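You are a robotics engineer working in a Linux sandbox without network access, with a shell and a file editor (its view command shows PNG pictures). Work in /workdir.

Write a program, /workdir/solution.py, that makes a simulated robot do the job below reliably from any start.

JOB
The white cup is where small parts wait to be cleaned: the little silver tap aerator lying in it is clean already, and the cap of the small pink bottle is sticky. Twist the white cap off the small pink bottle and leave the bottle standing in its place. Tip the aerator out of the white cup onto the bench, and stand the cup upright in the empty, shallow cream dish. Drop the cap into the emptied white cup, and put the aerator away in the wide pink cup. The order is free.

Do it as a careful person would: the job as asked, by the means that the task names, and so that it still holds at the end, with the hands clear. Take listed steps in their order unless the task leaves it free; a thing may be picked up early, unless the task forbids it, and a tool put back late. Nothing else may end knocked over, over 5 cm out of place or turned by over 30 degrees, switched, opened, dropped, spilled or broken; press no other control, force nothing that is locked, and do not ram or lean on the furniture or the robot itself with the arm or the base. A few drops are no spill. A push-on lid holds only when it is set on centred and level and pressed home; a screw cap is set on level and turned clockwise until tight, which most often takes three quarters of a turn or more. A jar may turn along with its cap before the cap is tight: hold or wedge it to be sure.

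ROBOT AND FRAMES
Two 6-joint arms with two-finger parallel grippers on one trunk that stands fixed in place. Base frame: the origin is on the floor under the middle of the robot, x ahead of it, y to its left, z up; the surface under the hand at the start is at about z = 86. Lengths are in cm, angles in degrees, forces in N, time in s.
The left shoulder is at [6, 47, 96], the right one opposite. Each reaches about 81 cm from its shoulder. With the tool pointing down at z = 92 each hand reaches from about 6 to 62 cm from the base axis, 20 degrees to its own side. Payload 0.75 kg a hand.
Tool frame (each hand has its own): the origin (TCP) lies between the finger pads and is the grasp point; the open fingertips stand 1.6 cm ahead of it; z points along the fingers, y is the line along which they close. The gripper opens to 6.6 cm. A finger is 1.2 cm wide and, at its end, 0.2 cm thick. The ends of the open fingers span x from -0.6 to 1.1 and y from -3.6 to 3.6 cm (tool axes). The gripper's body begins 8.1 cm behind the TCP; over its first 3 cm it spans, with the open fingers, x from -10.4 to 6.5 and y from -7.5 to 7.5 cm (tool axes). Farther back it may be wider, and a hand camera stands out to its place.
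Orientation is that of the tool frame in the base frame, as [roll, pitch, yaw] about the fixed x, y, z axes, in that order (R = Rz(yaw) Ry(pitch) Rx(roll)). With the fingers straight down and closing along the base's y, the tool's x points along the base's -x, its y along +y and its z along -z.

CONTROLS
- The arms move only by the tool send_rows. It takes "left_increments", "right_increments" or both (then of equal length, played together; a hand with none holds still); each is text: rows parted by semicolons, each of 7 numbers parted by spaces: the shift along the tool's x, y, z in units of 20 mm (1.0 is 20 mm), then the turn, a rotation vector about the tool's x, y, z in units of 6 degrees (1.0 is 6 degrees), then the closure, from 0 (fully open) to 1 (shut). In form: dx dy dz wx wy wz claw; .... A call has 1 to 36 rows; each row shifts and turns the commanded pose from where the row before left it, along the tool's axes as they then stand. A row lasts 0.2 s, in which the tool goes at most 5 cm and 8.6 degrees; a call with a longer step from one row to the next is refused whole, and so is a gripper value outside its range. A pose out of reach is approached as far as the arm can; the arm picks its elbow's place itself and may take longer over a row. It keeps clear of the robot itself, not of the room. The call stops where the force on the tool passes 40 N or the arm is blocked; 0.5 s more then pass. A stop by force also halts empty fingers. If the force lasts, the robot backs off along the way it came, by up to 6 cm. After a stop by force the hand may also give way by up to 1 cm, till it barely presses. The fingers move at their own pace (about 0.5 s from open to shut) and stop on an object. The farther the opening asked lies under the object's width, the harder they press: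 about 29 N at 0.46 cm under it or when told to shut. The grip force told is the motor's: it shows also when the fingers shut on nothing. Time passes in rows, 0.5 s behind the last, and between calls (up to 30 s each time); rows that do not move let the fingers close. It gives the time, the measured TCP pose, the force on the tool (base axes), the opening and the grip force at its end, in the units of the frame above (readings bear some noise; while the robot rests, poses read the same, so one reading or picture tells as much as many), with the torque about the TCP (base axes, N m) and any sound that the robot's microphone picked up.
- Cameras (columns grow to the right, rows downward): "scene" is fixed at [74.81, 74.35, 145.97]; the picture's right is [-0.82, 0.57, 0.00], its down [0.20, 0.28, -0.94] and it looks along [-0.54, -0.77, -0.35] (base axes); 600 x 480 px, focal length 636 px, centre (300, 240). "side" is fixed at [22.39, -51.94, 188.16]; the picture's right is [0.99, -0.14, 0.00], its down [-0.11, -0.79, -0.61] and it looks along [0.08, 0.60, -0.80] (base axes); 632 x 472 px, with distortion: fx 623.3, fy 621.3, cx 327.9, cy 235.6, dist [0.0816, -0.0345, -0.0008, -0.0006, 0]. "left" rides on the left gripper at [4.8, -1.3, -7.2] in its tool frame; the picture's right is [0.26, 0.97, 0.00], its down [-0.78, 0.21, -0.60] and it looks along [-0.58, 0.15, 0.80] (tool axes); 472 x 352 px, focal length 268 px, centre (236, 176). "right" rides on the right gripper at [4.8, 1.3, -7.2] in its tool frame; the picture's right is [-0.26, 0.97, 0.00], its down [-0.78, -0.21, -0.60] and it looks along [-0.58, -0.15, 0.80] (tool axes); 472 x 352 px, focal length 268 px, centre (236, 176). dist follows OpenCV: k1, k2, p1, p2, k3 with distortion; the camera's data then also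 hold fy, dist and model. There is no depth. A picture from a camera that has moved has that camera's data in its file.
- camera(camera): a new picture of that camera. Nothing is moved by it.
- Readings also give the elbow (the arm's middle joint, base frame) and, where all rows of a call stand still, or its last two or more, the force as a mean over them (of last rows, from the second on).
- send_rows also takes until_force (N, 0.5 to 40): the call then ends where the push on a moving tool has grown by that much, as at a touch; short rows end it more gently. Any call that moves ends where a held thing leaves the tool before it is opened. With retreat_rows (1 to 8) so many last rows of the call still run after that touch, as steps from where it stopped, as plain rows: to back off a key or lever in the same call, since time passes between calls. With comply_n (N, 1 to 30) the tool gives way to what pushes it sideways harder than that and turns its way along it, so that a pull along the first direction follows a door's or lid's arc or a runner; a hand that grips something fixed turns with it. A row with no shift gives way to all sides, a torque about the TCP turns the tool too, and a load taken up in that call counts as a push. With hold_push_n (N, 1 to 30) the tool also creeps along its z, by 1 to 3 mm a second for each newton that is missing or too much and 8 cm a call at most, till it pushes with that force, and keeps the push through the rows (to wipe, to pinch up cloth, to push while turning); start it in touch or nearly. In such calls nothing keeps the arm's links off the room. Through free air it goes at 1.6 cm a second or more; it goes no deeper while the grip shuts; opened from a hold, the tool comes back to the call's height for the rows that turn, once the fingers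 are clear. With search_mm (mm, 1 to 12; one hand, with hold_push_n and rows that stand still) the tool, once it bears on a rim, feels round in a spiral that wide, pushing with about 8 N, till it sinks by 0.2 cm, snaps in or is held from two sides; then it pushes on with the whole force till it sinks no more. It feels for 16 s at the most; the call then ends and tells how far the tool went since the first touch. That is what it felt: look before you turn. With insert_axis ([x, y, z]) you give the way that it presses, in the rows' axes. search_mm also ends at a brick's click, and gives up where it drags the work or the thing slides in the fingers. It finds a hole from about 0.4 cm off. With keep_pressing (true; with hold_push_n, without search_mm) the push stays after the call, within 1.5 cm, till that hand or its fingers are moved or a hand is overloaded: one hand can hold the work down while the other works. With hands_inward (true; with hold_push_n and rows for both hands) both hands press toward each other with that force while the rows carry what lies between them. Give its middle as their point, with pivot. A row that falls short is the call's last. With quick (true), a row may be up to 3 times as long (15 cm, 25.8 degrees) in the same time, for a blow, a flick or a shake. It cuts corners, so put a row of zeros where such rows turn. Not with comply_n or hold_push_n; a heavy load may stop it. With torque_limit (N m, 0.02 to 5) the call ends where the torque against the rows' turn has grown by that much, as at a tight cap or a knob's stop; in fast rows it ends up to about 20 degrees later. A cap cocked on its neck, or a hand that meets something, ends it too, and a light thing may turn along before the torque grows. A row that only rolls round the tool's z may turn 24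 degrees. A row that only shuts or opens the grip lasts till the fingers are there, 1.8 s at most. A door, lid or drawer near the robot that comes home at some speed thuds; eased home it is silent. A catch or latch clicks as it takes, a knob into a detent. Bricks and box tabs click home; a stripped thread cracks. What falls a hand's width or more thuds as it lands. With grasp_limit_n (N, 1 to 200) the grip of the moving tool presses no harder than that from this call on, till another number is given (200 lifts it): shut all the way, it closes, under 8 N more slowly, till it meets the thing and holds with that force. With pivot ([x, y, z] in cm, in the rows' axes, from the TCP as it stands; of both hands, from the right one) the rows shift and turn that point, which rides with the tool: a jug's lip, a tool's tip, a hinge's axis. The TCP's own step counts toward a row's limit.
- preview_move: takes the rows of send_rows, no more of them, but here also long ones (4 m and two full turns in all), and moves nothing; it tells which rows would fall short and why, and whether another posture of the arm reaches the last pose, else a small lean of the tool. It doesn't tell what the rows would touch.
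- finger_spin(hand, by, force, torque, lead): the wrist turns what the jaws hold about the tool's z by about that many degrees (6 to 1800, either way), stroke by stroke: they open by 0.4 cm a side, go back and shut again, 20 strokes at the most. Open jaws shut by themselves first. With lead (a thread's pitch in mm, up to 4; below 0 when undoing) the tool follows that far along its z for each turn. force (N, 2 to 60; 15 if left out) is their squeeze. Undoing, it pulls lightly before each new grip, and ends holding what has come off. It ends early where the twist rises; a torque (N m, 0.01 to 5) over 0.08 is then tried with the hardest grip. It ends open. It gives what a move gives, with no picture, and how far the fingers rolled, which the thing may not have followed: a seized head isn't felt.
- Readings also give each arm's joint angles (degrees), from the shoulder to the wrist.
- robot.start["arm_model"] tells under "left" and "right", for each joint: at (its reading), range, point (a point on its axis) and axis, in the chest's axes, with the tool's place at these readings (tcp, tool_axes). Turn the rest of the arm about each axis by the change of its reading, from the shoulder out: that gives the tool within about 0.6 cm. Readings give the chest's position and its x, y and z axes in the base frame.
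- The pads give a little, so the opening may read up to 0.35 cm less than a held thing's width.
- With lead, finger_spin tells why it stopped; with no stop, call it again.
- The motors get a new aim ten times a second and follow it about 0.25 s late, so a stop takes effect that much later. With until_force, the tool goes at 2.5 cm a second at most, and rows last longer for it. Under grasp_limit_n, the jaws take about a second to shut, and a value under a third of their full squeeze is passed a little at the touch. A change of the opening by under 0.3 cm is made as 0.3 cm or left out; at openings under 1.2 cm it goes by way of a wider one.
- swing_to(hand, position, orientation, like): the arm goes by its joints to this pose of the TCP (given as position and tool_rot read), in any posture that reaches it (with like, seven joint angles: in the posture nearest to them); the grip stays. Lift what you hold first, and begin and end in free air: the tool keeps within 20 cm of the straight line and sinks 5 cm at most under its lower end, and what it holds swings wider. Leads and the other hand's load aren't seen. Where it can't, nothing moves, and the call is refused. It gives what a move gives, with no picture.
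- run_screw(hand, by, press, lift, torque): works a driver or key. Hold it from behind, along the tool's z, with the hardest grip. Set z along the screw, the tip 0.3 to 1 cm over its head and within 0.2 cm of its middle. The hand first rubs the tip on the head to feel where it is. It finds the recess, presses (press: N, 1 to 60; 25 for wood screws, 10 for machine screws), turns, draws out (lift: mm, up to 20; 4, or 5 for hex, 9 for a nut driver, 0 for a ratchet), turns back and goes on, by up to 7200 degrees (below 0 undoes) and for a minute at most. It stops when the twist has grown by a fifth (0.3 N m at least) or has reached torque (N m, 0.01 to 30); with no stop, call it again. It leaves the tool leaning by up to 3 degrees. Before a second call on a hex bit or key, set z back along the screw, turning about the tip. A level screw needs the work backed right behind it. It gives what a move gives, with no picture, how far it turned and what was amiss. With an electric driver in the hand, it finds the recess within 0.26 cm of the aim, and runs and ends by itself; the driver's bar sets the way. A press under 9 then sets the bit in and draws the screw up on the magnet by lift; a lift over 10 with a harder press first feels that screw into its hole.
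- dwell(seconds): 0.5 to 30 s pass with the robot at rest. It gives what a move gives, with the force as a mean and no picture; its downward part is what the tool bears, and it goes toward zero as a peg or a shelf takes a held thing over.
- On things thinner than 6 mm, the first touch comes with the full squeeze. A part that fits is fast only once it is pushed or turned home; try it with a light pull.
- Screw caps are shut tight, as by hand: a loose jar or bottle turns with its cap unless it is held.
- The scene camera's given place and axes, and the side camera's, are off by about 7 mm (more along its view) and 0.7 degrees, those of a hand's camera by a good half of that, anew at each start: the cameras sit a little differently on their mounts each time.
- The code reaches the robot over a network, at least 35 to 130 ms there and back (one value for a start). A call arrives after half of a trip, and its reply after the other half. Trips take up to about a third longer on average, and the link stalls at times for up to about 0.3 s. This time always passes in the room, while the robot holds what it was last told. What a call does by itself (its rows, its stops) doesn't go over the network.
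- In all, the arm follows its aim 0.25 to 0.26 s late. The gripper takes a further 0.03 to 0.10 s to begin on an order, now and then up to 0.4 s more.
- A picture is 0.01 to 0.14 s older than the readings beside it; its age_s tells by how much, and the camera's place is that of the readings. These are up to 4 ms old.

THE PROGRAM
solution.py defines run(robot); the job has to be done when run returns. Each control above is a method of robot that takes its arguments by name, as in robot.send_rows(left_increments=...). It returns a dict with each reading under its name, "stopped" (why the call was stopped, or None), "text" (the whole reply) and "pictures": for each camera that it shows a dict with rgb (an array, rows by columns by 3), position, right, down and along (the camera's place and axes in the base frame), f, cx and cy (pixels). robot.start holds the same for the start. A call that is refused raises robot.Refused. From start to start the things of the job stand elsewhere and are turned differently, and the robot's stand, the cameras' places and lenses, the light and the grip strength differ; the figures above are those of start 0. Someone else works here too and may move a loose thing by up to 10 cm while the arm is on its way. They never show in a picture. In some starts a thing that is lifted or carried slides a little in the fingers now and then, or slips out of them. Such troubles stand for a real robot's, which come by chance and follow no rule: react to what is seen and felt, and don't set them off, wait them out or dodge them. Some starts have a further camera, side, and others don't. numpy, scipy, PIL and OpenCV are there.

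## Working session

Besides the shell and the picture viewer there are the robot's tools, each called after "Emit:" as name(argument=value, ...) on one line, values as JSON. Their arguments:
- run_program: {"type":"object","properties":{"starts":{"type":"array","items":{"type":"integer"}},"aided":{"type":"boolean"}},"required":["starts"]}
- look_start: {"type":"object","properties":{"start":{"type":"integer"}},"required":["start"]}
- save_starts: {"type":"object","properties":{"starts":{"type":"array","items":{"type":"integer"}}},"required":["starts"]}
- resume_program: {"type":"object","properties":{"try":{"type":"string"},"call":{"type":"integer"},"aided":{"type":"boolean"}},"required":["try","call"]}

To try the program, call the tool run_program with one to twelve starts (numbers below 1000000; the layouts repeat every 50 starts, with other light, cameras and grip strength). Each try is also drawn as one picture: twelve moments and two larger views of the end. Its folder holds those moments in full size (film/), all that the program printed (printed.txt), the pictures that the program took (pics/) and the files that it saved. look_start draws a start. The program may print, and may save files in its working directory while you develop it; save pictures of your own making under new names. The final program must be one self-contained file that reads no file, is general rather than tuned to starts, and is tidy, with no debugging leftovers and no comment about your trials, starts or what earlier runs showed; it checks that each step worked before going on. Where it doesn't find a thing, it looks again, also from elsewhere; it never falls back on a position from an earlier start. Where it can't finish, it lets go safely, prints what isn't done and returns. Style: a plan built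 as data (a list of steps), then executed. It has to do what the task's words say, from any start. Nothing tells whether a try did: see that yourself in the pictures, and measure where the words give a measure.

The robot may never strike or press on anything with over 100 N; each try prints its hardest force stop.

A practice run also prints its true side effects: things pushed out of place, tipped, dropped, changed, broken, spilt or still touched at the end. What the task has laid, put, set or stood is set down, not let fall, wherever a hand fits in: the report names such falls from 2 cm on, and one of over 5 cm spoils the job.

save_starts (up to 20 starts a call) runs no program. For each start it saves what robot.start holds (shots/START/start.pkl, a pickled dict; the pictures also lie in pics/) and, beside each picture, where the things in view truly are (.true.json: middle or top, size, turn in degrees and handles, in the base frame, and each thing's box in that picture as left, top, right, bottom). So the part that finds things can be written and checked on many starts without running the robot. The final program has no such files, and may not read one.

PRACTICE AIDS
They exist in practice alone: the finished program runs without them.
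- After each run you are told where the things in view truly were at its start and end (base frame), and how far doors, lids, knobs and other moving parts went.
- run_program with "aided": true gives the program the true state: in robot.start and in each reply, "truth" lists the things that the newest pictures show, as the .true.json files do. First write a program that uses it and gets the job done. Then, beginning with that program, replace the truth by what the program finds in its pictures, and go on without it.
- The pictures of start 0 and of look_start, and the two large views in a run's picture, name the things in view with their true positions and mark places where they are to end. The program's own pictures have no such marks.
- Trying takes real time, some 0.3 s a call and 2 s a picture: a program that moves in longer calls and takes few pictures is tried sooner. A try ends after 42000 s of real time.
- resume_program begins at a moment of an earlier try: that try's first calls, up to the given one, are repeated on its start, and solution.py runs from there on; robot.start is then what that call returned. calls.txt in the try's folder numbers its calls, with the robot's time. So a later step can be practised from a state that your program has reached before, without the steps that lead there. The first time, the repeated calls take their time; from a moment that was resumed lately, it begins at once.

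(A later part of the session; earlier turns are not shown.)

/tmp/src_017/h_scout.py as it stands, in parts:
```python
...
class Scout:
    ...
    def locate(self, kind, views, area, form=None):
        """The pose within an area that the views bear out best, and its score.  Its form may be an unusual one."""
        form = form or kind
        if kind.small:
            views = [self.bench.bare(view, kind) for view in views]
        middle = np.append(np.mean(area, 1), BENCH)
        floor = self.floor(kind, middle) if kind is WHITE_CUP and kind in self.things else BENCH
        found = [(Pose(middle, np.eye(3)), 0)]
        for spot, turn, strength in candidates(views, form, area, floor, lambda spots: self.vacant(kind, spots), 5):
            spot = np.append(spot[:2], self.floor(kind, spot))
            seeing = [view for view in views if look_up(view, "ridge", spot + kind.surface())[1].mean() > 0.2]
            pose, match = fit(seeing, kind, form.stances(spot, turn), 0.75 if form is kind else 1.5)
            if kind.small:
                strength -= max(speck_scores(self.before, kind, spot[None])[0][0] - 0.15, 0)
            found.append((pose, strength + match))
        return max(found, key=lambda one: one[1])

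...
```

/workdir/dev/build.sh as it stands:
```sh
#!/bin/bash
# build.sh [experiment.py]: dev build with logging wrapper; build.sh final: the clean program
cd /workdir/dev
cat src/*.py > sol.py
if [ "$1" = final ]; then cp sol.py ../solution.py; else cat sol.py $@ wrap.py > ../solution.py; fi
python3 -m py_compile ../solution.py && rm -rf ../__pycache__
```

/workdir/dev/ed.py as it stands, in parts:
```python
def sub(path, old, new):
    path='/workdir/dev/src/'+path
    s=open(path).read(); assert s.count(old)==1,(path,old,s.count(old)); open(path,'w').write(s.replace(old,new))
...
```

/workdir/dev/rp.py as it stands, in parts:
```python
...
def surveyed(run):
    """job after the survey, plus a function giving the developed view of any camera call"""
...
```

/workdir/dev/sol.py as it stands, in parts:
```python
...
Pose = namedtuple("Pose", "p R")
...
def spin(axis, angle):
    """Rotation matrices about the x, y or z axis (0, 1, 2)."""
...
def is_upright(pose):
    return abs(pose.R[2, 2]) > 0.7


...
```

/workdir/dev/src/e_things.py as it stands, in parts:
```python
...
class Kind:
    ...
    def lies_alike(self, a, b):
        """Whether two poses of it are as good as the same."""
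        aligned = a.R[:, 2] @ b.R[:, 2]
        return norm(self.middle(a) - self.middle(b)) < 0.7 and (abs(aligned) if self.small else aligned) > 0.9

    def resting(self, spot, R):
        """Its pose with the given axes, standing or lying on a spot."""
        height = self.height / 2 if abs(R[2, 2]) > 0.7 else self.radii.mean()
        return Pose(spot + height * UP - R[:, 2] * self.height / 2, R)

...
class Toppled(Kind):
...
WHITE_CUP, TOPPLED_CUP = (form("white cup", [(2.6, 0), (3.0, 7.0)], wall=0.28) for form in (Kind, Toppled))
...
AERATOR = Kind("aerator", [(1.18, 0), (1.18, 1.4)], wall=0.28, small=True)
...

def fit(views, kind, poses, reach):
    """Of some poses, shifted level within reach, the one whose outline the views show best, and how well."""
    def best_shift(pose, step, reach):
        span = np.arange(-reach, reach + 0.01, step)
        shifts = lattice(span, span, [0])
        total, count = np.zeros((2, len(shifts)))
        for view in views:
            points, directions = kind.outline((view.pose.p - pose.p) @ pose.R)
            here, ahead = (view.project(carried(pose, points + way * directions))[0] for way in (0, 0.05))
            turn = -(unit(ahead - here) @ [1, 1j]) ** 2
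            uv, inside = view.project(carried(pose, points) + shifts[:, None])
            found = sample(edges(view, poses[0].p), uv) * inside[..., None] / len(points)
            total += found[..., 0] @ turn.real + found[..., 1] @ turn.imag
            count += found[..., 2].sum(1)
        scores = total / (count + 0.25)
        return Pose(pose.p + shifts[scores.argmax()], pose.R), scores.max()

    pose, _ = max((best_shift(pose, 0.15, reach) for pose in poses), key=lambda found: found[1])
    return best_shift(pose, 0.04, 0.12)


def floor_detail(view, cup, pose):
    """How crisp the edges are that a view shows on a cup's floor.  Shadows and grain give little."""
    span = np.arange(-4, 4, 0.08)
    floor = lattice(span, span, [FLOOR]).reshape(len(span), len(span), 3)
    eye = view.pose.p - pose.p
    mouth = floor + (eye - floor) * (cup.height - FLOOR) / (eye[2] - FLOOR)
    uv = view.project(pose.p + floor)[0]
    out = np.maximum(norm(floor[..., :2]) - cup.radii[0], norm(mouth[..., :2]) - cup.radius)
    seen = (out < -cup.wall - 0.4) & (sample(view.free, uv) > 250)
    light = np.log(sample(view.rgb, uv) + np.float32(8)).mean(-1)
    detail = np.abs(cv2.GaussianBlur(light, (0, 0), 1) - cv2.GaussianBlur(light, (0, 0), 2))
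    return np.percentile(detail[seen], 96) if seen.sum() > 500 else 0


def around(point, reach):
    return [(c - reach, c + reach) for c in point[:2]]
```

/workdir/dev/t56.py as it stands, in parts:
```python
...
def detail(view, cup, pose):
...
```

```bash
cd /workdir/dev; cat > /tmp/e7.py <<'E'
import sys,re; sys.path.insert(0,'/workdir/dev')
from ed import *
sub('e_things.py','np.percentile(detail[seen], 96)','np.percentile(detail[seen], 98)')
sub('e_things.py','''def fit(views, kind, poses, reach):
    """Of some poses, shifted level within reach, the one whose outline the views show best, and how well."""
''','''def fit(views, kind, poses, reach, doubt=0):
    """Of some poses, shifted level within reach, the one whose outline the views show best, and how well.

    An upright pose has to be better than the others by the doubt."""
''')
sub('e_things.py','''    pose, _ = max((best_shift(pose, 0.15, reach) for pose in poses), key=lambda found: found[1])
''','''    pose, _ = max((best_shift(pose, 0.15, reach) for pose in poses),
                  key=lambda found: found[1] - doubt * is_upright(found[0]))
''')
sub('h_scout.py','''        found = [(Pose(middle, np.eye(3)), 0)]
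''','''        doubt = 0.08 * (kind.small and not is_upright(self.things[kind]))      # that it has stood up since
        found = [(Pose(middle, np.eye(3)), 0)]
''')
sub('h_scout.py','0.75 if form is kind else 1.5)','0.75 if form is kind else 1.5, doubt)')
E
python3 /tmp/e7.py; ./build.sh; rm /tmp/aer?.pkl; python3 - <<'E'
import sys; sys.path.insert(0,'/workdir/dev')
from rp import *
job,view=surveyed('017_start22')
job.things[WHITE_CUP]=Pose(np.array([50.6,-15.9,86.4]),np.eye(3)); job.things[AERATOR]=AERATOR.resting(np.array([29.5,1.5,86]),spin(2,75)@spin(1,90))
out=[]
for g in job.groups:
    if 200<g[-1]<505 and len(g)>1:
        p,s=job.scout.locate(AERATOR,[view(n) for n in g],around(job.things[AERATOR].p,12))
        out.append('%s%s'%('U' if is_upright(p) else 'L','' if AERATOR.lies_alike(p,job.things[AERATOR]) else '!'))
        if s>.47: job.things[AERATOR]=p
print(' '.join(out))
E
```

```text
L L L! L! L L L L L L L L L L L L L L L L L L L L L L L L L L L L
```

```bash
cd /workdir/dev; ./build.sh final; rm -rf /tmp/src_018; cp -r src /tmp/src_018; awk 'length>120' ../solution.py | wc -l; wc -l ../solution.py; grep -n "print(\|open(\|truth\|pickle\|import " ../solution.py | cut -c1-110; grep -n -i "#.*\(trial\|start [0-9]\|earlier run\|debug\|todo\)" ../solution.py; md5sum ../solution.py; timeout 200 python3 t48.py f 3 0 5 | cut -c1-120
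```

```text
0
1948 ../solution.py
9:import contextlib
10:import copy
11:import itertools
12:from collections import Counter, namedtuple
14:import cv2
15:import numpy as np
16:from scipy import ndimage, sparse
17:from scipy.optimize import least_squares
18:from scipy.spatial import cKDTree
19:from scipy.spatial.transform import Rotation
1503:                print(f"Trouble: {trouble}.")
1893:            print(f"Trouble: {trouble}.")
1946:        print(f"Not done: {step.task}.")
1948:        print("All steps are done.")
90605c30cc0ad1cee312233843ba8afb  ../solution.py
Trouble: the right arm was stopped: force.
Trouble: missed.
Trouble: the right arm was stopped: force.
Trouble: the left arm was stopped: force.
Trouble: the right arm was stopped: force.
Trouble: the right arm was stopped: force.
Trouble: the right arm was stopped: force.
Trouble: the left arm was stopped: force.
0 ok  right arm was stopped: force; missed; left arm was stopped: force | n 8 t 37
Trouble: the right hand has lost the white cup.
Trouble: the right hand has no room to take the white cup.
Trouble: the right hand has no room to take the white cup.
Trouble: the right hand has no room to take the white cup.
Trouble: missed.
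Trouble: missed.
Trouble: slipped.
Trouble: the right hand has no room to take the white cup.
Trouble: the right hand has no room to take the white cup.
Trouble: the right hand has no room to take the white cup.
Trouble: the right hand has no room to take the white cup.
Trouble: the right hand has no room to take the white cup.
Trouble: the right hand has no room to take the white cup.
Trouble: the right hand has no room to take the white cup.
Trouble: the right hand has no room to take the white cup.
5 UNDONE ['empty', 'stand', 'store', 'soak']  right hand has lost white cup; right NR take white cup; missed; slipped | 
```

Emit:
run_program(starts=[32,33,34,35,36,37,38,39,40,41,42,43])

```text
start 32: the program ran to its end; ended at 614 s after 424 calls; force stops 0; side effects: none; picture: runs/018_start32/film.png
truly, at the start (base frame, cm): mini rose water bottle middle [40.0, -10.0, 90.0], turned -90.0 degrees; rinsing cup middle [39.3, -35.3, 89.5], turned -148.0 degrees; care bench front strip top [38.0, 2.0, 86.0], turned -90.0 degrees; trinket dish middle [51.7, -20.5, 86.8], turned -133.0 degrees; mini rose water bottle cap middle [40.0, -10.0, 93.7], turned -90.0 degrees; tap aerator middle [39.3, -35.3, 87.1], turned -148.0 degrees; mixing cup middle [44.7, 25.3, 89.0], turned 41.0 degrees; battery tester spring contact middle [35.1, -57.6, 89.0], slid to -0.0 (shut 0.0, open 0.3); battery tester middle [38.2, -60.0, 87.8], turned -90.0 degrees; battery tester test button middle [39.8, -63.0, 88.2], slid to -0.0 (shut 0.0, open 0.2); tablet crusher lever middle [58.0, -42.6, 94.8], turned to -70.0 degrees (shut -70.0, open 8.0); saline pod middle [58.2, 43.5, 86.9], turned -4.0 degrees; tablet crusher middle [58.0, -46.0, 87.6], turned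 0.0 degrees; saline pod middle [58.2, 39.9, 86.9], turned -1.0 degrees; calcium tablet middle [56.0, -58.8, 86.7], turned -90.0 degrees; rechargeable battery middle [56.0, -33.0, 86.7], turned -105.0 degrees
truly, at the end (base frame, cm): mini rose water bottle middle [39.8, -10.3, 90.0], turned -90.0 degrees; rinsing cup middle [52.0, -20.1, 89.9], turned 112.0 degrees; care bench front strip top [38.0, 2.0, 86.0], turned -90.0 degrees; trinket dish middle [51.7, -20.5, 86.8], turned -133.0 degrees; mini rose water bottle cap middle [53.0, -20.3, 87.5], turned 131.0 degrees; tap aerator middle [44.7, 25.2, 87.1], turned 72.0 degrees; mixing cup middle [44.7, 25.3, 89.0], turned 41.0 degrees; battery tester spring contact middle [35.1, -57.6, 89.0], slid to -0.0 (shut 0.0, open 0.3); battery tester middle [38.2, -60.0, 87.8], turned -90.0 degrees; battery tester test button middle [39.8, -63.0, 88.2], slid to -0.0 (shut 0.0, open 0.2); tablet crusher lever middle [58.0, -42.6, 94.8], turned to -70.0 degrees (shut -70.0, open 8.0); tablet crusher middle [58.0, -46.0, 87.6], turned 0.0 degrees; saline pod middle [58.2, 43.5, 86.9], turned -4.0 degrees; calcium tablet middle [56.0, -58.8, 86.7], turned -90.0 degrees; saline pod middle [58.2, 39.9, 86.9], turned -1.0 degrees; rechargeable battery middle [56.0, -33.0, 86.7], turned -105.0 degrees
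truly, parts that move: battery tester spring contact slides from 0 (shut) to 3 (open) mm: -0 at the start, -0 to -0 on the way, -0 at the end; battery tester test button slides from 0 (shut) to 2 (open) mm: -0 at the start, -0 to -0 on the way, -0 at the end; tablet crusher lever turns from -70 (shut) to 8 (open) degrees: -70 at the start, -70 to -70 on the way, -70 at the end; electric toothbrush button slides from 0 (shut) to 2 (open) mm: -0 at the start, -0 to -0 on the way, -0 at the end; roller heater switch turns from -7 (shut) to 7 (open) degrees: -7 at the start, -7 to -7 on the way, -7 at the end; cordless water flosser dial turns from 0 (shut) to 120 (open) degrees: 0 at the start, 0 to 0 on the way, 0 at the end; battery charger switch turns from -7 (shut) to 7 (open) degrees: -7 at the start, -7 to -7 on the way, -7 at the end; batteries drawer slides from 0 (shut) to 370 (open) mm: 0 at the start, 0 to 0 on the way, 0 at the end
All steps are done.

start 33: the program ran to its end; ended at 635 s after 464 calls; force stops 0; side effects: none; picture: runs/018_start33/film.png
truly, at the start (base frame, cm): mini rose water bottle middle [40.0, 0.0, 90.0], turned -90.0 degrees; rinsing cup middle [41.1, -22.2, 89.5], turned 65.0 degrees; care bench front strip top [38.0, 12.0, 86.0], turned -90.0 degrees; trinket dish middle [57.8, -12.0, 86.8], turned -178.0 degrees; mini rose water bottle cap middle [40.0, 0.0, 93.7], turned -90.0 degrees; tap aerator middle [41.1, -22.2, 87.1], turned 65.0 degrees; mixing cup middle [48.5, 27.1, 89.0], turned 165.0 degrees; battery tester test button middle [39.8, -53.0, 88.2], slid to -0.0 (shut 0.0, open 0.2); battery tester middle [38.2, -50.0, 87.8], turned -90.0 degrees; tablet crusher lever middle [58.0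, -32.6, 94.8], turned to -70.0 degrees (shut -70.0, open 8.0); calcium tablet middle [56.0, -48.8, 86.7], turned -90.0 degrees; calcium tablet middle [56.0, -52.0, 86.7], turned -90.0 degrees; tablet dish middle [56.0, -52.0, 86.6], turned -90.0 degrees; saline pod middle [58.2, 46.3, 86.9], turned -3.0 degrees; calcium tablet middle [56.0, -55.2, 86.7], turned -90.0 degrees; saline pod middle [58.2, 49.9, 86.9], turned -1.0 degrees
truly, at the end (base frame, cm): mini rose water bottle middle [39.9, -0.2, 90.0], turned -90.0 degrees; rinsing cup middle [58.0, -11.5, 89.9], turned 97.0 degrees; care bench front strip top [38.0, 12.0, 86.0], turned -90.0 degrees; trinket dish middle [57.8, -12.0, 86.8], turned -178.0 degrees; mini rose water bottle cap middle [58.8, -11.3, 87.5], turned 110.0 degrees; tap aerator middle [48.3, 27.2, 87.5], turned -10.0 degrees; mixing cup middle [48.6, 27.0, 89.0], turned 165.0 degrees; battery tester spring contact middle [35.1, -47.6, 89.0], slid to -0.0 (shut 0.0, open 0.3); battery tester test button middle [39.8, -53.0, 88.2], slid to -0.0 (shut 0.0, open 0.2); battery tester middle [38.2, -50.0, 87.8], turned -90.0 degrees; tablet crusher lever middle [58.0, -32.6, 94.8], turned to -70.0 degrees (shut -70.0, open 8.0); calcium tablet middle [56.0, -48.8, 86.7], turned -90.0 degrees; calcium tablet middle [56.0, -52.0, 86.7], turned -90.0 degrees; tablet dish middle [56.0, -52.0, 86.6], turned -90.0 degrees; calcium tablet middle [56.0, -55.2, 86.7], turned -90.0 degrees; saline pod middle [58.2, 46.3, 86.9], turned -3.0 degrees
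truly, parts that move: battery tester test button slides from 0 (shut) to 2 (open) mm: -0 at the start, -0 to -0 on the way, -0 at the end; tablet crusher lever turns from -70 (shut) to 8 (open) degrees: -70 at the start, -70 to -70 on the way, -70 at the end; electric toothbrush button slides from 0 (shut) to 2 (open) mm: -0 at the start, -0 to -0 on the way, -0 at the end; roller heater lid turns from 0 (shut) to 105 (open) degrees: -0 at the start, -0 to -0 on the way, -0 at the end; roller heater switch turns from -7 (shut) to 7 (open) degrees: -7 at the start, -7 to -7 on the way, -7 at the end; battery tester spring contact slides from 0 (shut) to 3 (open) mm: -0 at the start, -0 to -0 on the way, -0 at the end; cordless water flosser dial turns from 0 (shut) to 120 (open) degrees: 0 at the start, 0 to 0 on the way, 0 at the end; battery charger switch turns from -7 (shut) to 7 (open) degrees: -7 at the start, -7 to -7 on the way, -7 at the end
All steps are done.

start 34: the program ran to its end; ended at 664 s after 472 calls; force stops 0; side effects: none; picture: runs/018_start34/film.png
truly, at the start (base frame, cm): mini rose water bottle middle [40.0, -10.0, 90.0], turned -90.0 degrees; rinsing cup middle [29.5, -16.3, 89.5], turned -76.0 degrees; care bench front strip top [38.0, 2.0, 86.0], turned -90.0 degrees; trinket dish middle [63.7, -20.7, 86.8], turned 98.0 degrees; mini rose water bottle cap middle [40.0, -10.0, 93.7], turned -90.0 degrees; mixing cup middle [45.8, 15.8, 89.0], turned -2.0 degrees; battery tester spring contact middle [35.1, -57.6, 89.0], slid to -0.0 (shut 0.0, open 0.3); battery tester middle [38.2, -60.0, 87.8], turned -90.0 degrees; battery tester test button middle [39.8, -63.0, 88.2], slid to -0.0 (shut 0.0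, open 0.2); tablet crusher lever middle [58.0, -42.6, 94.8], turned to -70.0 degrees (shut -70.0, open 8.0); saline pod middle [58.2, 43.5, 86.9], turned -4.0 degrees; tablet crusher middle [58.0, -46.0, 87.6], turned 0.0 degrees; calcium tablet middle [56.0, -58.8, 86.7], turned -90.0 degrees; saline pod middle [58.2, 39.9, 86.9], turned -1.0 degrees; rechargeable battery middle [56.0, -33.0, 86.7], turned -105.0 degrees; saline pod middle [58.2, 36.3, 86.9], turned -3.0 degrees
truly, at the end (base frame, cm): mini rose water bottle middle [39.8, -10.4, 90.0], turned -90.0 degrees; rinsing cup middle [62.4, -20.2, 89.9], turned 170.0 degrees; care bench front strip top [38.0, 2.0, 86.0], turned -90.0 degrees; trinket dish middle [63.7, -20.7, 86.8], turned 98.0 degrees; tap aerator middle [45.8, 15.9, 87.5], turned -165.0 degrees; mixing cup middle [45.8, 15.8, 89.0], turned -2.0 degrees; battery tester spring contact middle [35.1, -57.6, 89.0], slid to -0.0 (shut 0.0, open 0.3); battery tester middle [38.2, -60.0, 87.8], turned -90.0 degrees; battery tester test button middle [39.8, -63.0, 88.2], slid to -0.0 (shut 0.0, open 0.2); tablet crusher lever middle [58.0, -42.6, 94.8], turned to -70.0 degrees (shut -70.0, open 8.0); tablet crusher middle [58.0, -46.0, 87.6], turned 0.0 degrees; saline pod middle [58.2, 43.5, 86.9], turned -4.0 degrees; calcium tablet middle [56.0, -58.8, 86.7], turned -90.0 degrees; saline pod middle [58.2, 39.9, 86.9], turned -1.0 degrees; rechargeable battery middle [56.0, -33.0, 86.7], turned -105.0 degrees; saline pod middle [58.2, 36.3, 86.9], turned -3.0 degrees
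truly, parts that move: battery tester spring contact slides from 0 (shut) to 3 (open) mm: -0 at the start, -0 to -0 on the way, -0 at the end; battery tester test button slides from 0 (shut) to 2 (open) mm: -0 at the start, -0 to -0 on the way, -0 at the end; tablet crusher lever turns from -70 (shut) to 8 (open) degrees: -70 at the start, -70 to -70 on the way, -70 at the end; electric toothbrush button slides from 0 (shut) to 2 (open) mm: -0 at the start, -0 to -0 on the way, -0 at the end; roller heater switch turns from -7 (shut) to 7 (open) degrees: -7 at the start, -7 to -7 on the way, -7 at the end; nebuliser chamber lid turns from 0 (shut) to 105 (open) degrees: -0 at the start, -0 to -0 on the way, -0 at the end; roller heater lid turns from 0 (shut) to 105 (open) degrees: -0 at the start, -0 to -0 on the way, -0 at the end; cordless water flosser dial turns from 0 (shut) to 120 (open) degrees: 0 at the start, 0 to 0 on the way, 0 at the end
All steps are done.

start 35: the program ran to its end; ended at 651 s after 467 calls; force stops 0; side effects: none; picture: runs/018_start35/film.png
truly, at the start (base frame, cm): mini rose water bottle middle [35.0, -5.0, 90.0], turned -90.0 degrees; rinsing cup middle [32.0, -14.6, 89.5], turned -133.0 degrees; care bench front strip top [33.0, 7.0, 86.0], turned -90.0 degrees; trinket dish middle [52.3, -15.0, 86.8], turned -97.0 degrees; mini rose water bottle cap middle [35.0, -5.0, 93.7], turned -90.0 degrees; mixing cup middle [40.6, 26.5, 89.0], turned -146.0 degrees; battery tester spring contact middle [30.1, -52.6, 89.0], slid to -0.0 (shut 0.0, open 0.3); battery tester middle [33.2, -55.0, 87.8], turned -90.0 degrees; battery tester test button middle [34.8, -58.0, 88.2], slid to -0.0 (shut 0.0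, open 0.2); tablet crusher lever middle [53.0, -37.6, 94.8], turned to -70.0 degrees (shut -70.0, open 8.0); calcium tablet middle [51.0, -53.8, 86.7], turned -90.0 degrees; saline pod middle [53.2, 48.5, 86.9], turned -4.0 degrees; saline pod middle [53.2, 44.9, 86.9], turned -1.0 degrees; saline pod middle [53.2, 41.3, 86.9], turned -3.0 degrees; calcium tablet middle [51.0, -57.0, 86.7], turned -90.0 degrees; saline pod tray middle [53.0, 43.0, 86.9], turned -87.0 degrees
truly, at the end (base frame, cm): mini rose water bottle middle [34.9, -5.2, 90.0], turned -90.0 degrees; rinsing cup middle [52.8, -14.3, 89.9], turned -134.0 degrees; trinket dish middle [52.3, -15.0, 86.8], turned -97.0 degrees; tap aerator middle [40.7, 26.4, 87.1], turned -119.0 degrees; mixing cup middle [40.6, 26.5, 89.0], turned -146.0 degrees; battery tester spring contact middle [30.1, -52.6, 89.0], slid to -0.0 (shut 0.0, open 0.3); battery tester middle [33.2, -55.0, 87.8], turned -90.0 degrees; battery tester test button middle [34.8, -58.0, 88.2], slid to -0.0 (shut 0.0, open 0.2); tablet crusher lever middle [53.0, -37.6, 94.8], turned to -70.0 degrees (shut -70.0, open 8.0); calcium tablet middle [51.0, -53.8, 86.7], turned -90.0 degrees; saline pod middle [53.2, 48.5, 86.9], turned -4.0 degrees; saline pod middle [53.2, 44.9, 86.9], turned -1.0 degrees; calcium tablet middle [51.0, -57.0, 86.7], turned -90.0 degrees; tablet dish middle [51.0, -57.0, 86.6], turned -90.0 degrees; saline pod tray middle [53.0, 43.0, 86.9], turned -87.0 degrees; tablet crusher middle [53.0, -41.0, 87.6], turned 0.0 degrees
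truly, parts that move: battery tester spring contact slides from 0 (shut) to 3 (open) mm: -0 at the start, -0 to -0 on the way, -0 at the end; battery tester test button slides from 0 (shut) to 2 (open) mm: -0 at the start, -0 to -0 on the way, -0 at the end; tablet crusher lever turns from -70 (shut) to 8 (open) degrees: -70 at the start, -70 to -70 on the way, -70 at the end; electric toothbrush button slides from 0 (shut) to 2 (open) mm: -0 at the start, -0 to -0 on the way, -0 at the end; roller heater lid turns from 0 (shut) to 105 (open) degrees: -0 at the start, -0 to -0 on the way, -0 at the end; roller heater switch turns from -7 (shut) to 7 (open) degrees: -7 at the start, -7 to -7 on the way, -7 at the end; nebuliser chamber lid turns from 0 (shut) to 105 (open) degrees: -0 at the start, -0 to -0 on the way, -0 at the end; cordless water flosser dial turns from 0 (shut) to 120 (open) degrees: 0 at the start, 0 to 0 on the way, 0 at the end
All steps are done.

start 36: the program ran to its end; ended at 631 s after 460 calls; force stops 0; side effects: none; picture: runs/018_start36/film.png
truly, at the start (base frame, cm): mini rose water bottle middle [35.0, -10.0, 90.0], turned -90.0 degrees; rinsing cup middle [23.3, -23.0, 89.5], turned 77.0 degrees; care bench front strip top [33.0, 2.0, 86.0], turned -90.0 degrees; trinket dish middle [54.4, -20.0, 86.8], turned -92.0 degrees; mini rose water bottle cap middle [35.0, -10.0, 93.7], turned -90.0 degrees; mixing cup middle [44.0, 7.8, 89.0], turned 29.0 degrees; battery tester spring contact middle [30.1, -57.6, 89.0], slid to -0.0 (shut 0.0, open 0.3); tablet crusher lever middle [53.0, -42.6, 94.8], turned to -70.0 degrees (shut -70.0, open 8.0); battery tester middle [33.2, -60.0, 87.8], turned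 -90.0 degrees; battery tester test button middle [34.8, -63.0, 88.2], slid to -0.0 (shut 0.0, open 0.2); saline pod middle [53.2, 43.5, 86.9], turned -4.0 degrees; tablet crusher middle [53.0, -46.0, 87.6], turned 0.0 degrees; saline pod middle [53.2, 39.9, 86.9], turned -1.0 degrees; calcium tablet middle [51.0, -58.8, 86.7], turned -90.0 degrees; saline pod middle [53.2, 36.3, 86.9], turned -3.0 degrees; saline pod tray middle [53.0, 38.0, 86.9], turned -87.0 degrees
truly, at the end (base frame, cm): mini rose water bottle middle [34.8, -10.1, 90.0], turned -90.0 degrees; rinsing cup middle [54.2, -19.9, 89.9], turned 82.0 degrees; care bench front strip top [33.0, 2.0, 86.0], turned -90.0 degrees; trinket dish middle [54.4, -20.0, 86.8], turned -92.0 degrees; tap aerator middle [44.3, 7.2, 87.1], turned 108.0 degrees; mixing cup middle [44.0, 7.8, 89.0], turned 29.0 degrees; battery tester spring contact middle [30.1, -57.6, 89.0], slid to -0.0 (shut 0.0, open 0.3); tablet crusher lever middle [53.0, -42.6, 94.8], turned to -70.0 degrees (shut -70.0, open 8.0); battery tester middle [33.2, -60.0, 87.8], turned -90.0 degrees; battery tester test button middle [34.8, -63.0, 88.2], slid to -0.0 (shut 0.0, open 0.2); tablet crusher middle [53.0, -46.0, 87.6], turned 0.0 degrees; saline pod middle [53.2, 43.5, 86.9], turned -4.0 degrees; calcium tablet middle [51.0, -58.8, 86.7], turned -90.0 degrees; saline pod middle [53.2, 39.9, 86.9], turned -1.0 degrees; saline pod middle [53.2, 36.3, 86.9], turned -3.0 degrees; rechargeable battery middle [51.0, -33.0, 86.7], turned -105.0 degrees
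truly, parts that move: battery tester spring contact slides from 0 (shut) to 3 (open) mm: -0 at the start, -0 to -0 on the way, -0 at the end; tablet crusher lever turns from -70 (shut) to 8 (open) degrees: -70 at the start, -70 to -70 on the way, -70 at the end; battery tester test button slides from 0 (shut) to 2 (open) mm: -0 at the start, -0 to -0 on the way, -0 at the end; electric toothbrush button slides from 0 (shut) to 2 (open) mm: -0 at the start, -0 to -0 on the way, -0 at the end; roller heater lid turns from 0 (shut) to 105 (open) degrees: -0 at the start, -0 to -0 on the way, -0 at the end; roller heater switch turns from -7 (shut) to 7 (open) degrees: -7 at the start, -7 to -7 on the way, -7 at the end; nebuliser chamber lid turns from 0 (shut) to 105 (open) degrees: -0 at the start, -0 to -0 on the way, -0 at the end; cordless water flosser dial turns from 0 (shut) to 120 (open) degrees: 0 at the start, 0 to 0 on the way, 0 at the end
All steps are done.

start 37: the program ran to its end; ended at 631 s after 446 calls; force stops 0; side effects: none; picture: runs/018_start37/film.png
truly, at the start (base frame, cm): mini rose water bottle middle [35.0, -5.0, 90.0], turned -90.0 degrees; rinsing cup middle [29.4, -18.6, 89.5], turned -95.0 degrees; care bench front strip top [33.0, 7.0, 86.0], turned -90.0 degrees; trinket dish middle [54.8, -15.5, 86.8], turned 149.0 degrees; mini rose water bottle cap middle [35.0, -5.0, 93.7], turned -90.0 degrees; mixing cup middle [37.7, 21.7, 89.0], turned -140.0 degrees; battery tester spring contact middle [30.1, -52.6, 89.0], slid to -0.0 (shut 0.0, open 0.3); battery tester middle [33.2, -55.0, 87.8], turned -90.0 degrees; battery tester test button middle [34.8, -58.0, 88.2], slid to -0.0 (shut 0.0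, open 0.2); tablet crusher lever middle [53.0, -37.6, 94.8], turned to -70.0 degrees (shut -70.0, open 8.0); calcium tablet middle [51.0, -53.8, 86.7], turned -90.0 degrees; saline pod middle [53.2, 48.5, 86.9], turned -4.0 degrees; saline pod middle [53.2, 44.9, 86.9], turned -1.0 degrees; calcium tablet middle [51.0, -57.0, 86.7], turned -90.0 degrees; saline pod middle [53.2, 41.3, 86.9], turned -3.0 degrees; saline pod tray middle [53.0, 43.0, 86.9], turned -87.0 degrees
truly, at the end (base frame, cm): mini rose water bottle middle [35.0, -5.2, 90.0], turned -90.0 degrees; rinsing cup middle [55.0, -15.8, 89.9], turned -54.0 degrees; care bench front strip top [33.0, 7.0, 86.0], turned -90.0 degrees; trinket dish middle [54.8, -15.5, 86.8], turned 149.0 degrees; mini rose water bottle cap middle [55.6, -15.5, 87.5], turned -60.0 degrees; tap aerator middle [38.6, 19.9, 87.1], turned -47.0 degrees; mixing cup middle [37.8, 21.7, 89.0], turned -140.0 degrees; battery tester spring contact middle [30.1, -52.6, 89.0], slid to -0.0 (shut 0.0, open 0.3); battery tester middle [33.2, -55.0, 87.8], turned -90.0 degrees; battery tester test button middle [34.8, -58.0, 88.2], slid to -0.0 (shut 0.0, open 0.2); tablet crusher lever middle [53.0, -37.6, 94.8], turned to -70.0 degrees (shut -70.0, open 8.0); calcium tablet middle [51.0, -53.8, 86.7], turned -90.0 degrees; saline pod middle [53.2, 48.5, 86.9], turned -4.0 degrees; saline pod middle [53.2, 44.9, 86.9], turned -1.0 degrees; calcium tablet middle [51.0, -57.0, 86.7], turned -90.0 degrees; saline pod middle [53.2, 41.3, 86.9], turned -3.0 degrees
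truly, parts that move: battery tester spring contact slides from 0 (shut) to 3 (open) mm: -0 at the start, -0 to -0 on the way, -0 at the end; battery tester test button slides from 0 (shut) to 2 (open) mm: -0 at the start, -0 to -0 on the way, -0 at the end; tablet crusher lever turns from -70 (shut) to 8 (open) degrees: -70 at the start, -70 to -70 on the way, -70 at the end; electric toothbrush button slides from 0 (shut) to 2 (open) mm: -0 at the start, -0 to -0 on the way, -0 at the end; roller heater lid turns from 0 (shut) to 105 (open) degrees: -0 at the start, -0 to -0 on the way, -0 at the end; roller heater switch turns from -7 (shut) to 7 (open) degrees: -7 at the start, -7 to -7 on the way, -7 at the end; cordless water flosser dial turns from 0 (shut) to 120 (open) degrees: 0 at the start, 0 to 0 on the way, 0 at the end; battery charger switch turns from -7 (shut) to 7 (open) degrees: -7 at the start, -7 to -7 on the way, -7 at the end
All steps are done.

start 38: the program ran to its end; ended at 674 s after 496 calls; force stops 0; side effects: none; picture: runs/018_start38/film.png
truly, at the start (base frame, cm): mini rose water bottle middle [35.0, -5.0, 90.0], turned -90.0 degrees; rinsing cup middle [38.6, -24.5, 89.5], turned -174.0 degrees; care bench front strip top [33.0, 7.0, 86.0], turned -90.0 degrees; trinket dish middle [54.1, -17.6, 86.8], turned 170.0 degrees; mini rose water bottle cap middle [35.0, -5.0, 93.7], turned -90.0 degrees; mixing cup middle [40.4, 25.4, 89.0], turned 76.0 degrees; battery tester spring contact middle [30.1, -52.6, 89.0], slid to -0.0 (shut 0.0, open 0.3); battery tester middle [33.2, -55.0, 87.8], turned -90.0 degrees; battery tester test button middle [34.8, -58.0, 88.2], slid to -0.0 (shut 0.0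, open 0.2); tablet crusher lever middle [53.0, -37.6, 94.8], turned to -70.0 degrees (shut -70.0, open 8.0); calcium tablet middle [51.0, -53.8, 86.7], turned -90.0 degrees; saline pod middle [53.2, 48.5, 86.9], turned -4.0 degrees; saline pod middle [53.2, 44.9, 86.9], turned -1.0 degrees; calcium tablet middle [51.0, -57.0, 86.7], turned -90.0 degrees; saline pod middle [53.2, 41.3, 86.9], turned -3.0 degrees; tablet dish middle [51.0, -57.0, 86.6], turned -90.0 degrees
truly, at the end (base frame, cm): mini rose water bottle middle [34.8, -5.4, 90.0], turned -90.0 degrees; rinsing cup middle [54.2, -17.2, 89.9], turned -173.0 degrees; care bench front strip top [33.0, 7.0, 86.0], turned -90.0 degrees; trinket dish middle [54.1, -17.6, 86.8], turned 170.0 degrees; tap aerator middle [40.3, 25.5, 87.5], turned 179.0 degrees; mixing cup middle [40.4, 25.4, 89.0], turned 76.0 degrees; battery tester spring contact middle [30.1, -52.6, 89.0], slid to -0.0 (shut 0.0, open 0.3); battery tester middle [33.2, -55.0, 87.8], turned -90.0 degrees; battery tester test button middle [34.8, -58.0, 88.2], slid to -0.0 (shut 0.0, open 0.2); tablet crusher lever middle [53.0, -37.6, 94.8], turned to -70.0 degrees (shut -70.0, open 8.0); calcium tablet middle [51.0, -53.8, 86.7], turned -90.0 degrees; saline pod middle [53.2, 48.5, 86.9], turned -4.0 degrees; saline pod middle [53.2, 44.9, 86.9], turned -1.0 degrees; calcium tablet middle [51.0, -57.0, 86.7], turned -90.0 degrees; saline pod middle [53.2, 41.3, 86.9], turned -3.0 degrees; tablet dish middle [51.0, -57.0, 86.6], turned -90.0 degrees
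truly, parts that move: battery tester spring contact slides from 0 (shut) to 3 (open) mm: -0 at the start, -0 to -0 on the way, -0 at the end; battery tester test button slides from 0 (shut) to 2 (open) mm: -0 at the start, -0 to -0 on the way, -0 at the end; tablet crusher lever turns from -70 (shut) to 8 (open) degrees: -70 at the start, -70 to -70 on the way, -70 at the end; electric toothbrush button slides from 0 (shut) to 2 (open) mm: -0 at the start, -0 to -0 on the way, -0 at the end; roller heater lid turns from 0 (shut) to 105 (open) degrees: -0 at the start, -0 to -0 on the way, -0 at the end; roller heater switch turns from -7 (shut) to 7 (open) degrees: -7 at the start, -7 to -7 on the way, -7 at the end; cordless water flosser dial turns from 0 (shut) to 120 (open) degrees: 0 at the start, 0 to 0 on the way, 0 at the end; battery charger switch turns from -7 (shut) to 7 (open) degrees: -7 at the start, -7 to -7 on the way, -7 at the end
All steps are done.

start 39: the program ran to its end; ended at 641 s after 455 calls; force stops 0; side effects: none; picture: runs/018_start39/film.png
truly, at the start (base frame, cm): mini rose water bottle middle [35.0, 0.0, 90.0], turned -90.0 degrees; rinsing cup middle [38.3, -22.5, 89.5], turned 99.0 degrees; care bench front strip top [33.0, 12.0, 86.0], turned -90.0 degrees; trinket dish middle [53.1, -7.6, 86.8], turned 8.0 degrees; mini rose water bottle cap middle [35.0, 0.0, 93.7], turned -90.0 degrees; mixing cup middle [32.0, 24.0, 89.0], turned 1.0 degrees; battery tester spring contact middle [30.1, -47.6, 89.0], slid to -0.0 (shut 0.0, open 0.3); battery tester test button middle [34.8, -53.0, 88.2], slid to -0.0 (shut 0.0, open 0.2); battery tester middle [33.2, -50.0, 87.8], turned -90.0 degrees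; tablet crusher lever middle [53.0, -32.6, 94.8], turned to -70.0 degrees (shut -70.0, open 8.0); calcium tablet middle [51.0, -48.8, 86.7], turned -90.0 degrees; calcium tablet middle [51.0, -52.0, 86.7], turned -90.0 degrees; tablet dish middle [51.0, -52.0, 86.6], turned -90.0 degrees; saline pod middle [53.2, 46.3, 86.9], turned -3.0 degrees; saline pod middle [53.2, 49.9, 86.9], turned -1.0 degrees; calcium tablet middle [51.0, -55.2, 86.7], turned -90.0 degrees
truly, at the end (base frame, cm): mini rose water bottle middle [34.8, -0.2, 90.0], turned -90.0 degrees; rinsing cup middle [53.5, -7.8, 89.9], turned -172.0 degrees; care bench front strip top [33.0, 12.0, 86.0], turned -90.0 degrees; trinket dish middle [53.1, -7.6, 86.8], turned 8.0 degrees; mini rose water bottle cap middle [54.1, -8.1, 87.8], turned 118.0 degrees; tap aerator middle [32.1, 24.0, 87.5], turned 180.0 degrees; mixing cup middle [32.0, 24.0, 89.0], turned 0.0 degrees; battery tester spring contact middle [30.1, -47.6, 89.0], slid to -0.0 (shut 0.0, open 0.3); battery tester test button middle [34.8, -53.0, 88.2], slid to -0.0 (shut 0.0, open 0.2); battery tester middle [33.2, -50.0, 87.8], turned -90.0 degrees; tablet crusher lever middle [53.0, -32.6, 94.8], turned to -70.0 degrees (shut -70.0, open 8.0); calcium tablet middle [51.0, -48.8, 86.7], turned -90.0 degrees; calcium tablet middle [51.0, -52.0, 86.7], turned -90.0 degrees; tablet dish middle [51.0, -52.0, 86.6], turned -90.0 degrees; saline pod middle [53.2, 46.3, 86.9], turned -3.0 degrees; calcium tablet middle [51.0, -55.2, 86.7], turned -90.0 degrees
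truly, parts that move: battery tester spring contact slides from 0 (shut) to 3 (open) mm: -0 at the start, -0 to -0 on the way, -0 at the end; battery tester test button slides from 0 (shut) to 2 (open) mm: -0 at the start, -0 to -0 on the way, -0 at the end; tablet crusher lever turns from -70 (shut) to 8 (open) degrees: -70 at the start, -70 to -70 on the way, -70 at the end; electric toothbrush button slides from 0 (shut) to 2 (open) mm: -0 at the start, -0 to -0 on the way, -0 at the end; roller heater lid turns from 0 (shut) to 105 (open) degrees: -0 at the start, -0 to -0 on the way, -0 at the end; roller heater switch turns from -7 (shut) to 7 (open) degrees: -7 at the start, -7 to -7 on the way, -7 at the end; cordless water flosser dial turns from 0 (shut) to 120 (open) degrees: 0 at the start, 0 to 0 on the way, 0 at the end; battery charger switch turns from -7 (shut) to 7 (open) degrees: -7 at the start, -7 to -7 on the way, -7 at the end
All steps are done.

start 40: the program ran to its end; ended at 740 s after 511 calls; force stops 0; side effects: none; picture: runs/018_start40/film.png
truly, at the start (base frame, cm): mini rose water bottle middle [35.0, -5.0, 90.0], turned -90.0 degrees; rinsing cup middle [30.8, -16.7, 89.5], turned 173.0 degrees; care bench front strip top [33.0, 7.0, 86.0], turned -90.0 degrees; trinket dish middle [51.4, -15.3, 86.8], turned -121.0 degrees; mini rose water bottle cap middle [35.0, -5.0, 93.7], turned -90.0 degrees; mixing cup middle [41.9, 5.0, 89.0], turned -40.0 degrees; battery tester spring contact middle [30.1, -52.6, 89.0], slid to -0.0 (shut 0.0, open 0.3); battery tester middle [33.2, -55.0, 87.8], turned -90.0 degrees; battery tester test button middle [34.8, -58.0, 88.2], slid to -0.0 (shut 0.0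, open 0.2); tablet crusher lever middle [53.0, -37.6, 94.8], turned to -70.0 degrees (shut -70.0, open 8.0); calcium tablet middle [51.0, -53.8, 86.7], turned -90.0 degrees; saline pod middle [53.2, 48.5, 86.9], turned -4.0 degrees; saline pod middle [53.2, 44.9, 86.9], turned -1.0 degrees; saline pod middle [53.2, 41.3, 86.9], turned -3.0 degrees; calcium tablet middle [51.0, -57.0, 86.7], turned -90.0 degrees; saline pod tray middle [53.0, 43.0, 86.9], turned -87.0 degrees
truly, at the end (base frame, cm): mini rose water bottle middle [35.0, -5.2, 90.0], turned -90.0 degrees; rinsing cup middle [51.0, -14.9, 89.9], turned 178.0 degrees; care bench front strip top [33.0, 7.0, 86.0], turned -90.0 degrees; trinket dish middle [51.4, -15.3, 86.8], turned -121.0 degrees; tap aerator middle [42.9, 5.0, 87.5], turned 23.0 degrees; mixing cup middle [41.8, 5.0, 89.0], turned -40.0 degrees; battery tester spring contact middle [30.1, -52.6, 89.0], slid to -0.0 (shut 0.0, open 0.3); battery tester middle [33.2, -55.0, 87.8], turned -90.0 degrees; battery tester test button middle [34.8, -58.0, 88.2], slid to -0.0 (shut 0.0, open 0.2); tablet crusher lever middle [53.0, -37.6, 94.8], turned to -70.0 degrees (shut -70.0, open 8.0); calcium tablet middle [51.0, -53.8, 86.7], turned -90.0 degrees; saline pod middle [53.2, 48.5, 86.9], turned -4.0 degrees; saline pod middle [53.2, 44.9, 86.9], turned -1.0 degrees; calcium tablet middle [51.0, -57.0, 86.7], turned -90.0 degrees; saline pod middle [53.2, 41.3, 86.9], turned -3.0 degrees; tablet dish middle [51.0, -57.0, 86.6], turned -90.0 degrees
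truly, parts that move: battery tester spring contact slides from 0 (shut) to 3 (open) mm: -0 at the start, -0 to -0 on the way, -0 at the end; battery tester test button slides from 0 (shut) to 2 (open) mm: -0 at the start, -0 to -0 on the way, -0 at the end; tablet crusher lever turns from -70 (shut) to 8 (open) degrees: -70 at the start, -70 to -70 on the way, -70 at the end; electric toothbrush button slides from 0 (shut) to 2 (open) mm: -0 at the start, -0 to -0 on the way, -0 at the end; roller heater lid turns from 0 (shut) to 105 (open) degrees: -0 at the start, -0 to -0 on the way, -0 at the end; roller heater switch turns from -7 (shut) to 7 (open) degrees: -7 at the start, -7 to -7 on the way, -7 at the end; nebuliser chamber lid turns from 0 (shut) to 105 (open) degrees: -0 at the start, -0 to -0 on the way, -0 at the end; cordless water flosser dial turns from 0 (shut) to 120 (open) degrees: 0 at the start, 0 to 0 on the way, 0 at the end
All steps are done.

start 41: the program ran to its end; ended at 639 s after 466 calls; force stops 0; side effects: none; picture: runs/018_start41/film.png
truly, at the start (base frame, cm): mini rose water bottle middle [40.0, 0.0, 90.0], turned -90.0 degrees; rinsing cup middle [37.1, -17.8, 89.5], turned -167.0 degrees; care bench front strip top [38.0, 12.0, 86.0], turned -90.0 degrees; trinket dish middle [52.1, -10.3, 86.8], turned 171.0 degrees; mini rose water bottle cap middle [40.0, 0.0, 93.7], turned -90.0 degrees; tap aerator middle [37.1, -17.8, 87.1], turned -167.0 degrees; mixing cup middle [40.9, 31.0, 89.0], turned 138.0 degrees; battery tester spring contact middle [35.1, -47.6, 89.0], slid to -0.0 (shut 0.0, open 0.3); battery tester test button middle [39.8, -53.0, 88.2], slid to -0.0 (shut 0.0,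 open 0.2); battery tester middle [38.2, -50.0, 87.8], turned -90.0 degrees; tablet crusher lever middle [58.0, -32.6, 94.8], turned to -70.0 degrees (shut -70.0, open 8.0); calcium tablet middle [56.0, -48.8, 86.7], turned -90.0 degrees; calcium tablet middle [56.0, -52.0, 86.7], turned -90.0 degrees; tablet dish middle [56.0, -52.0, 86.6], turned -90.0 degrees; calcium tablet middle [56.0, -55.2, 86.7], turned -90.0 degrees; saline pod middle [58.2, 46.3, 86.9], turned -3.0 degrees
truly, at the end (base frame, cm): mini rose water bottle middle [39.7, -0.1, 90.0], turned -90.0 degrees; rinsing cup middle [52.3, -10.4, 89.9], turned -88.0 degrees; care bench front strip top [38.0, 12.0, 86.0], turned -90.0 degrees; trinket dish middle [52.1, -10.3, 86.8], turned 171.0 degrees; mini rose water bottle cap middle [53.3, -9.7, 87.5], turned -16.0 degrees; tap aerator middle [41.1, 30.9, 87.1], turned -168.0 degrees; mixing cup middle [41.0, 30.8, 89.0], turned 139.0 degrees; battery tester spring contact middle [35.1, -47.6, 89.0], slid to -0.0 (shut 0.0, open 0.3); battery tester test button middle [39.8, -53.0, 88.2], slid to -0.0 (shut 0.0, open 0.2); battery tester middle [38.2, -50.0, 87.8], turned -90.0 degrees; tablet crusher lever middle [58.0, -32.6, 94.8], turned to -70.0 degrees (shut -70.0, open 8.0); calcium tablet middle [56.0, -48.8, 86.7], turned -90.0 degrees; calcium tablet middle [56.0, -52.0, 86.7], turned -90.0 degrees; tablet dish middle [56.0, -52.0, 86.6], turned -90.0 degrees; calcium tablet middle [56.0, -55.2, 86.7], turned -90.0 degrees; saline pod middle [58.2, 46.3, 86.9], turned -3.0 degrees
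truly, parts that move: battery tester spring contact slides from 0 (shut) to 3 (open) mm: -0 at the start, -0 to -0 on the way, -0 at the end; battery tester test button slides from 0 (shut) to 2 (open) mm: -0 at the start, -0 to -0 on the way, -0 at the end; tablet crusher lever turns from -70 (shut) to 8 (open) degrees: -70 at the start, -70 to -70 on the way, -70 at the end; electric toothbrush button slides from 0 (shut) to 2 (open) mm: -0 at the start, -0 to -0 on the way, -0 at the end; roller heater lid turns from 0 (shut) to 105 (open) degrees: -0 at the start, -0 to -0 on the way, -0 at the end; cordless water flosser dial turns from 0 (shut) to 120 (open) degrees: 0 at the start, 0 to 0 on the way, 0 at the end; battery charger switch turns from -7 (shut) to 7 (open) degrees: -7 at the start, -7 to -7 on the way, -7 at the end; battery charger front spring contact slides from 0 (shut) to 3 (open) mm: -0 at the start, -0 to -0 on the way, -0 at the end
All steps are done.

start 42: the program ran to its end; ended at 618 s after 424 calls; force stops 0; side effects: none; picture: runs/018_start42/film.png
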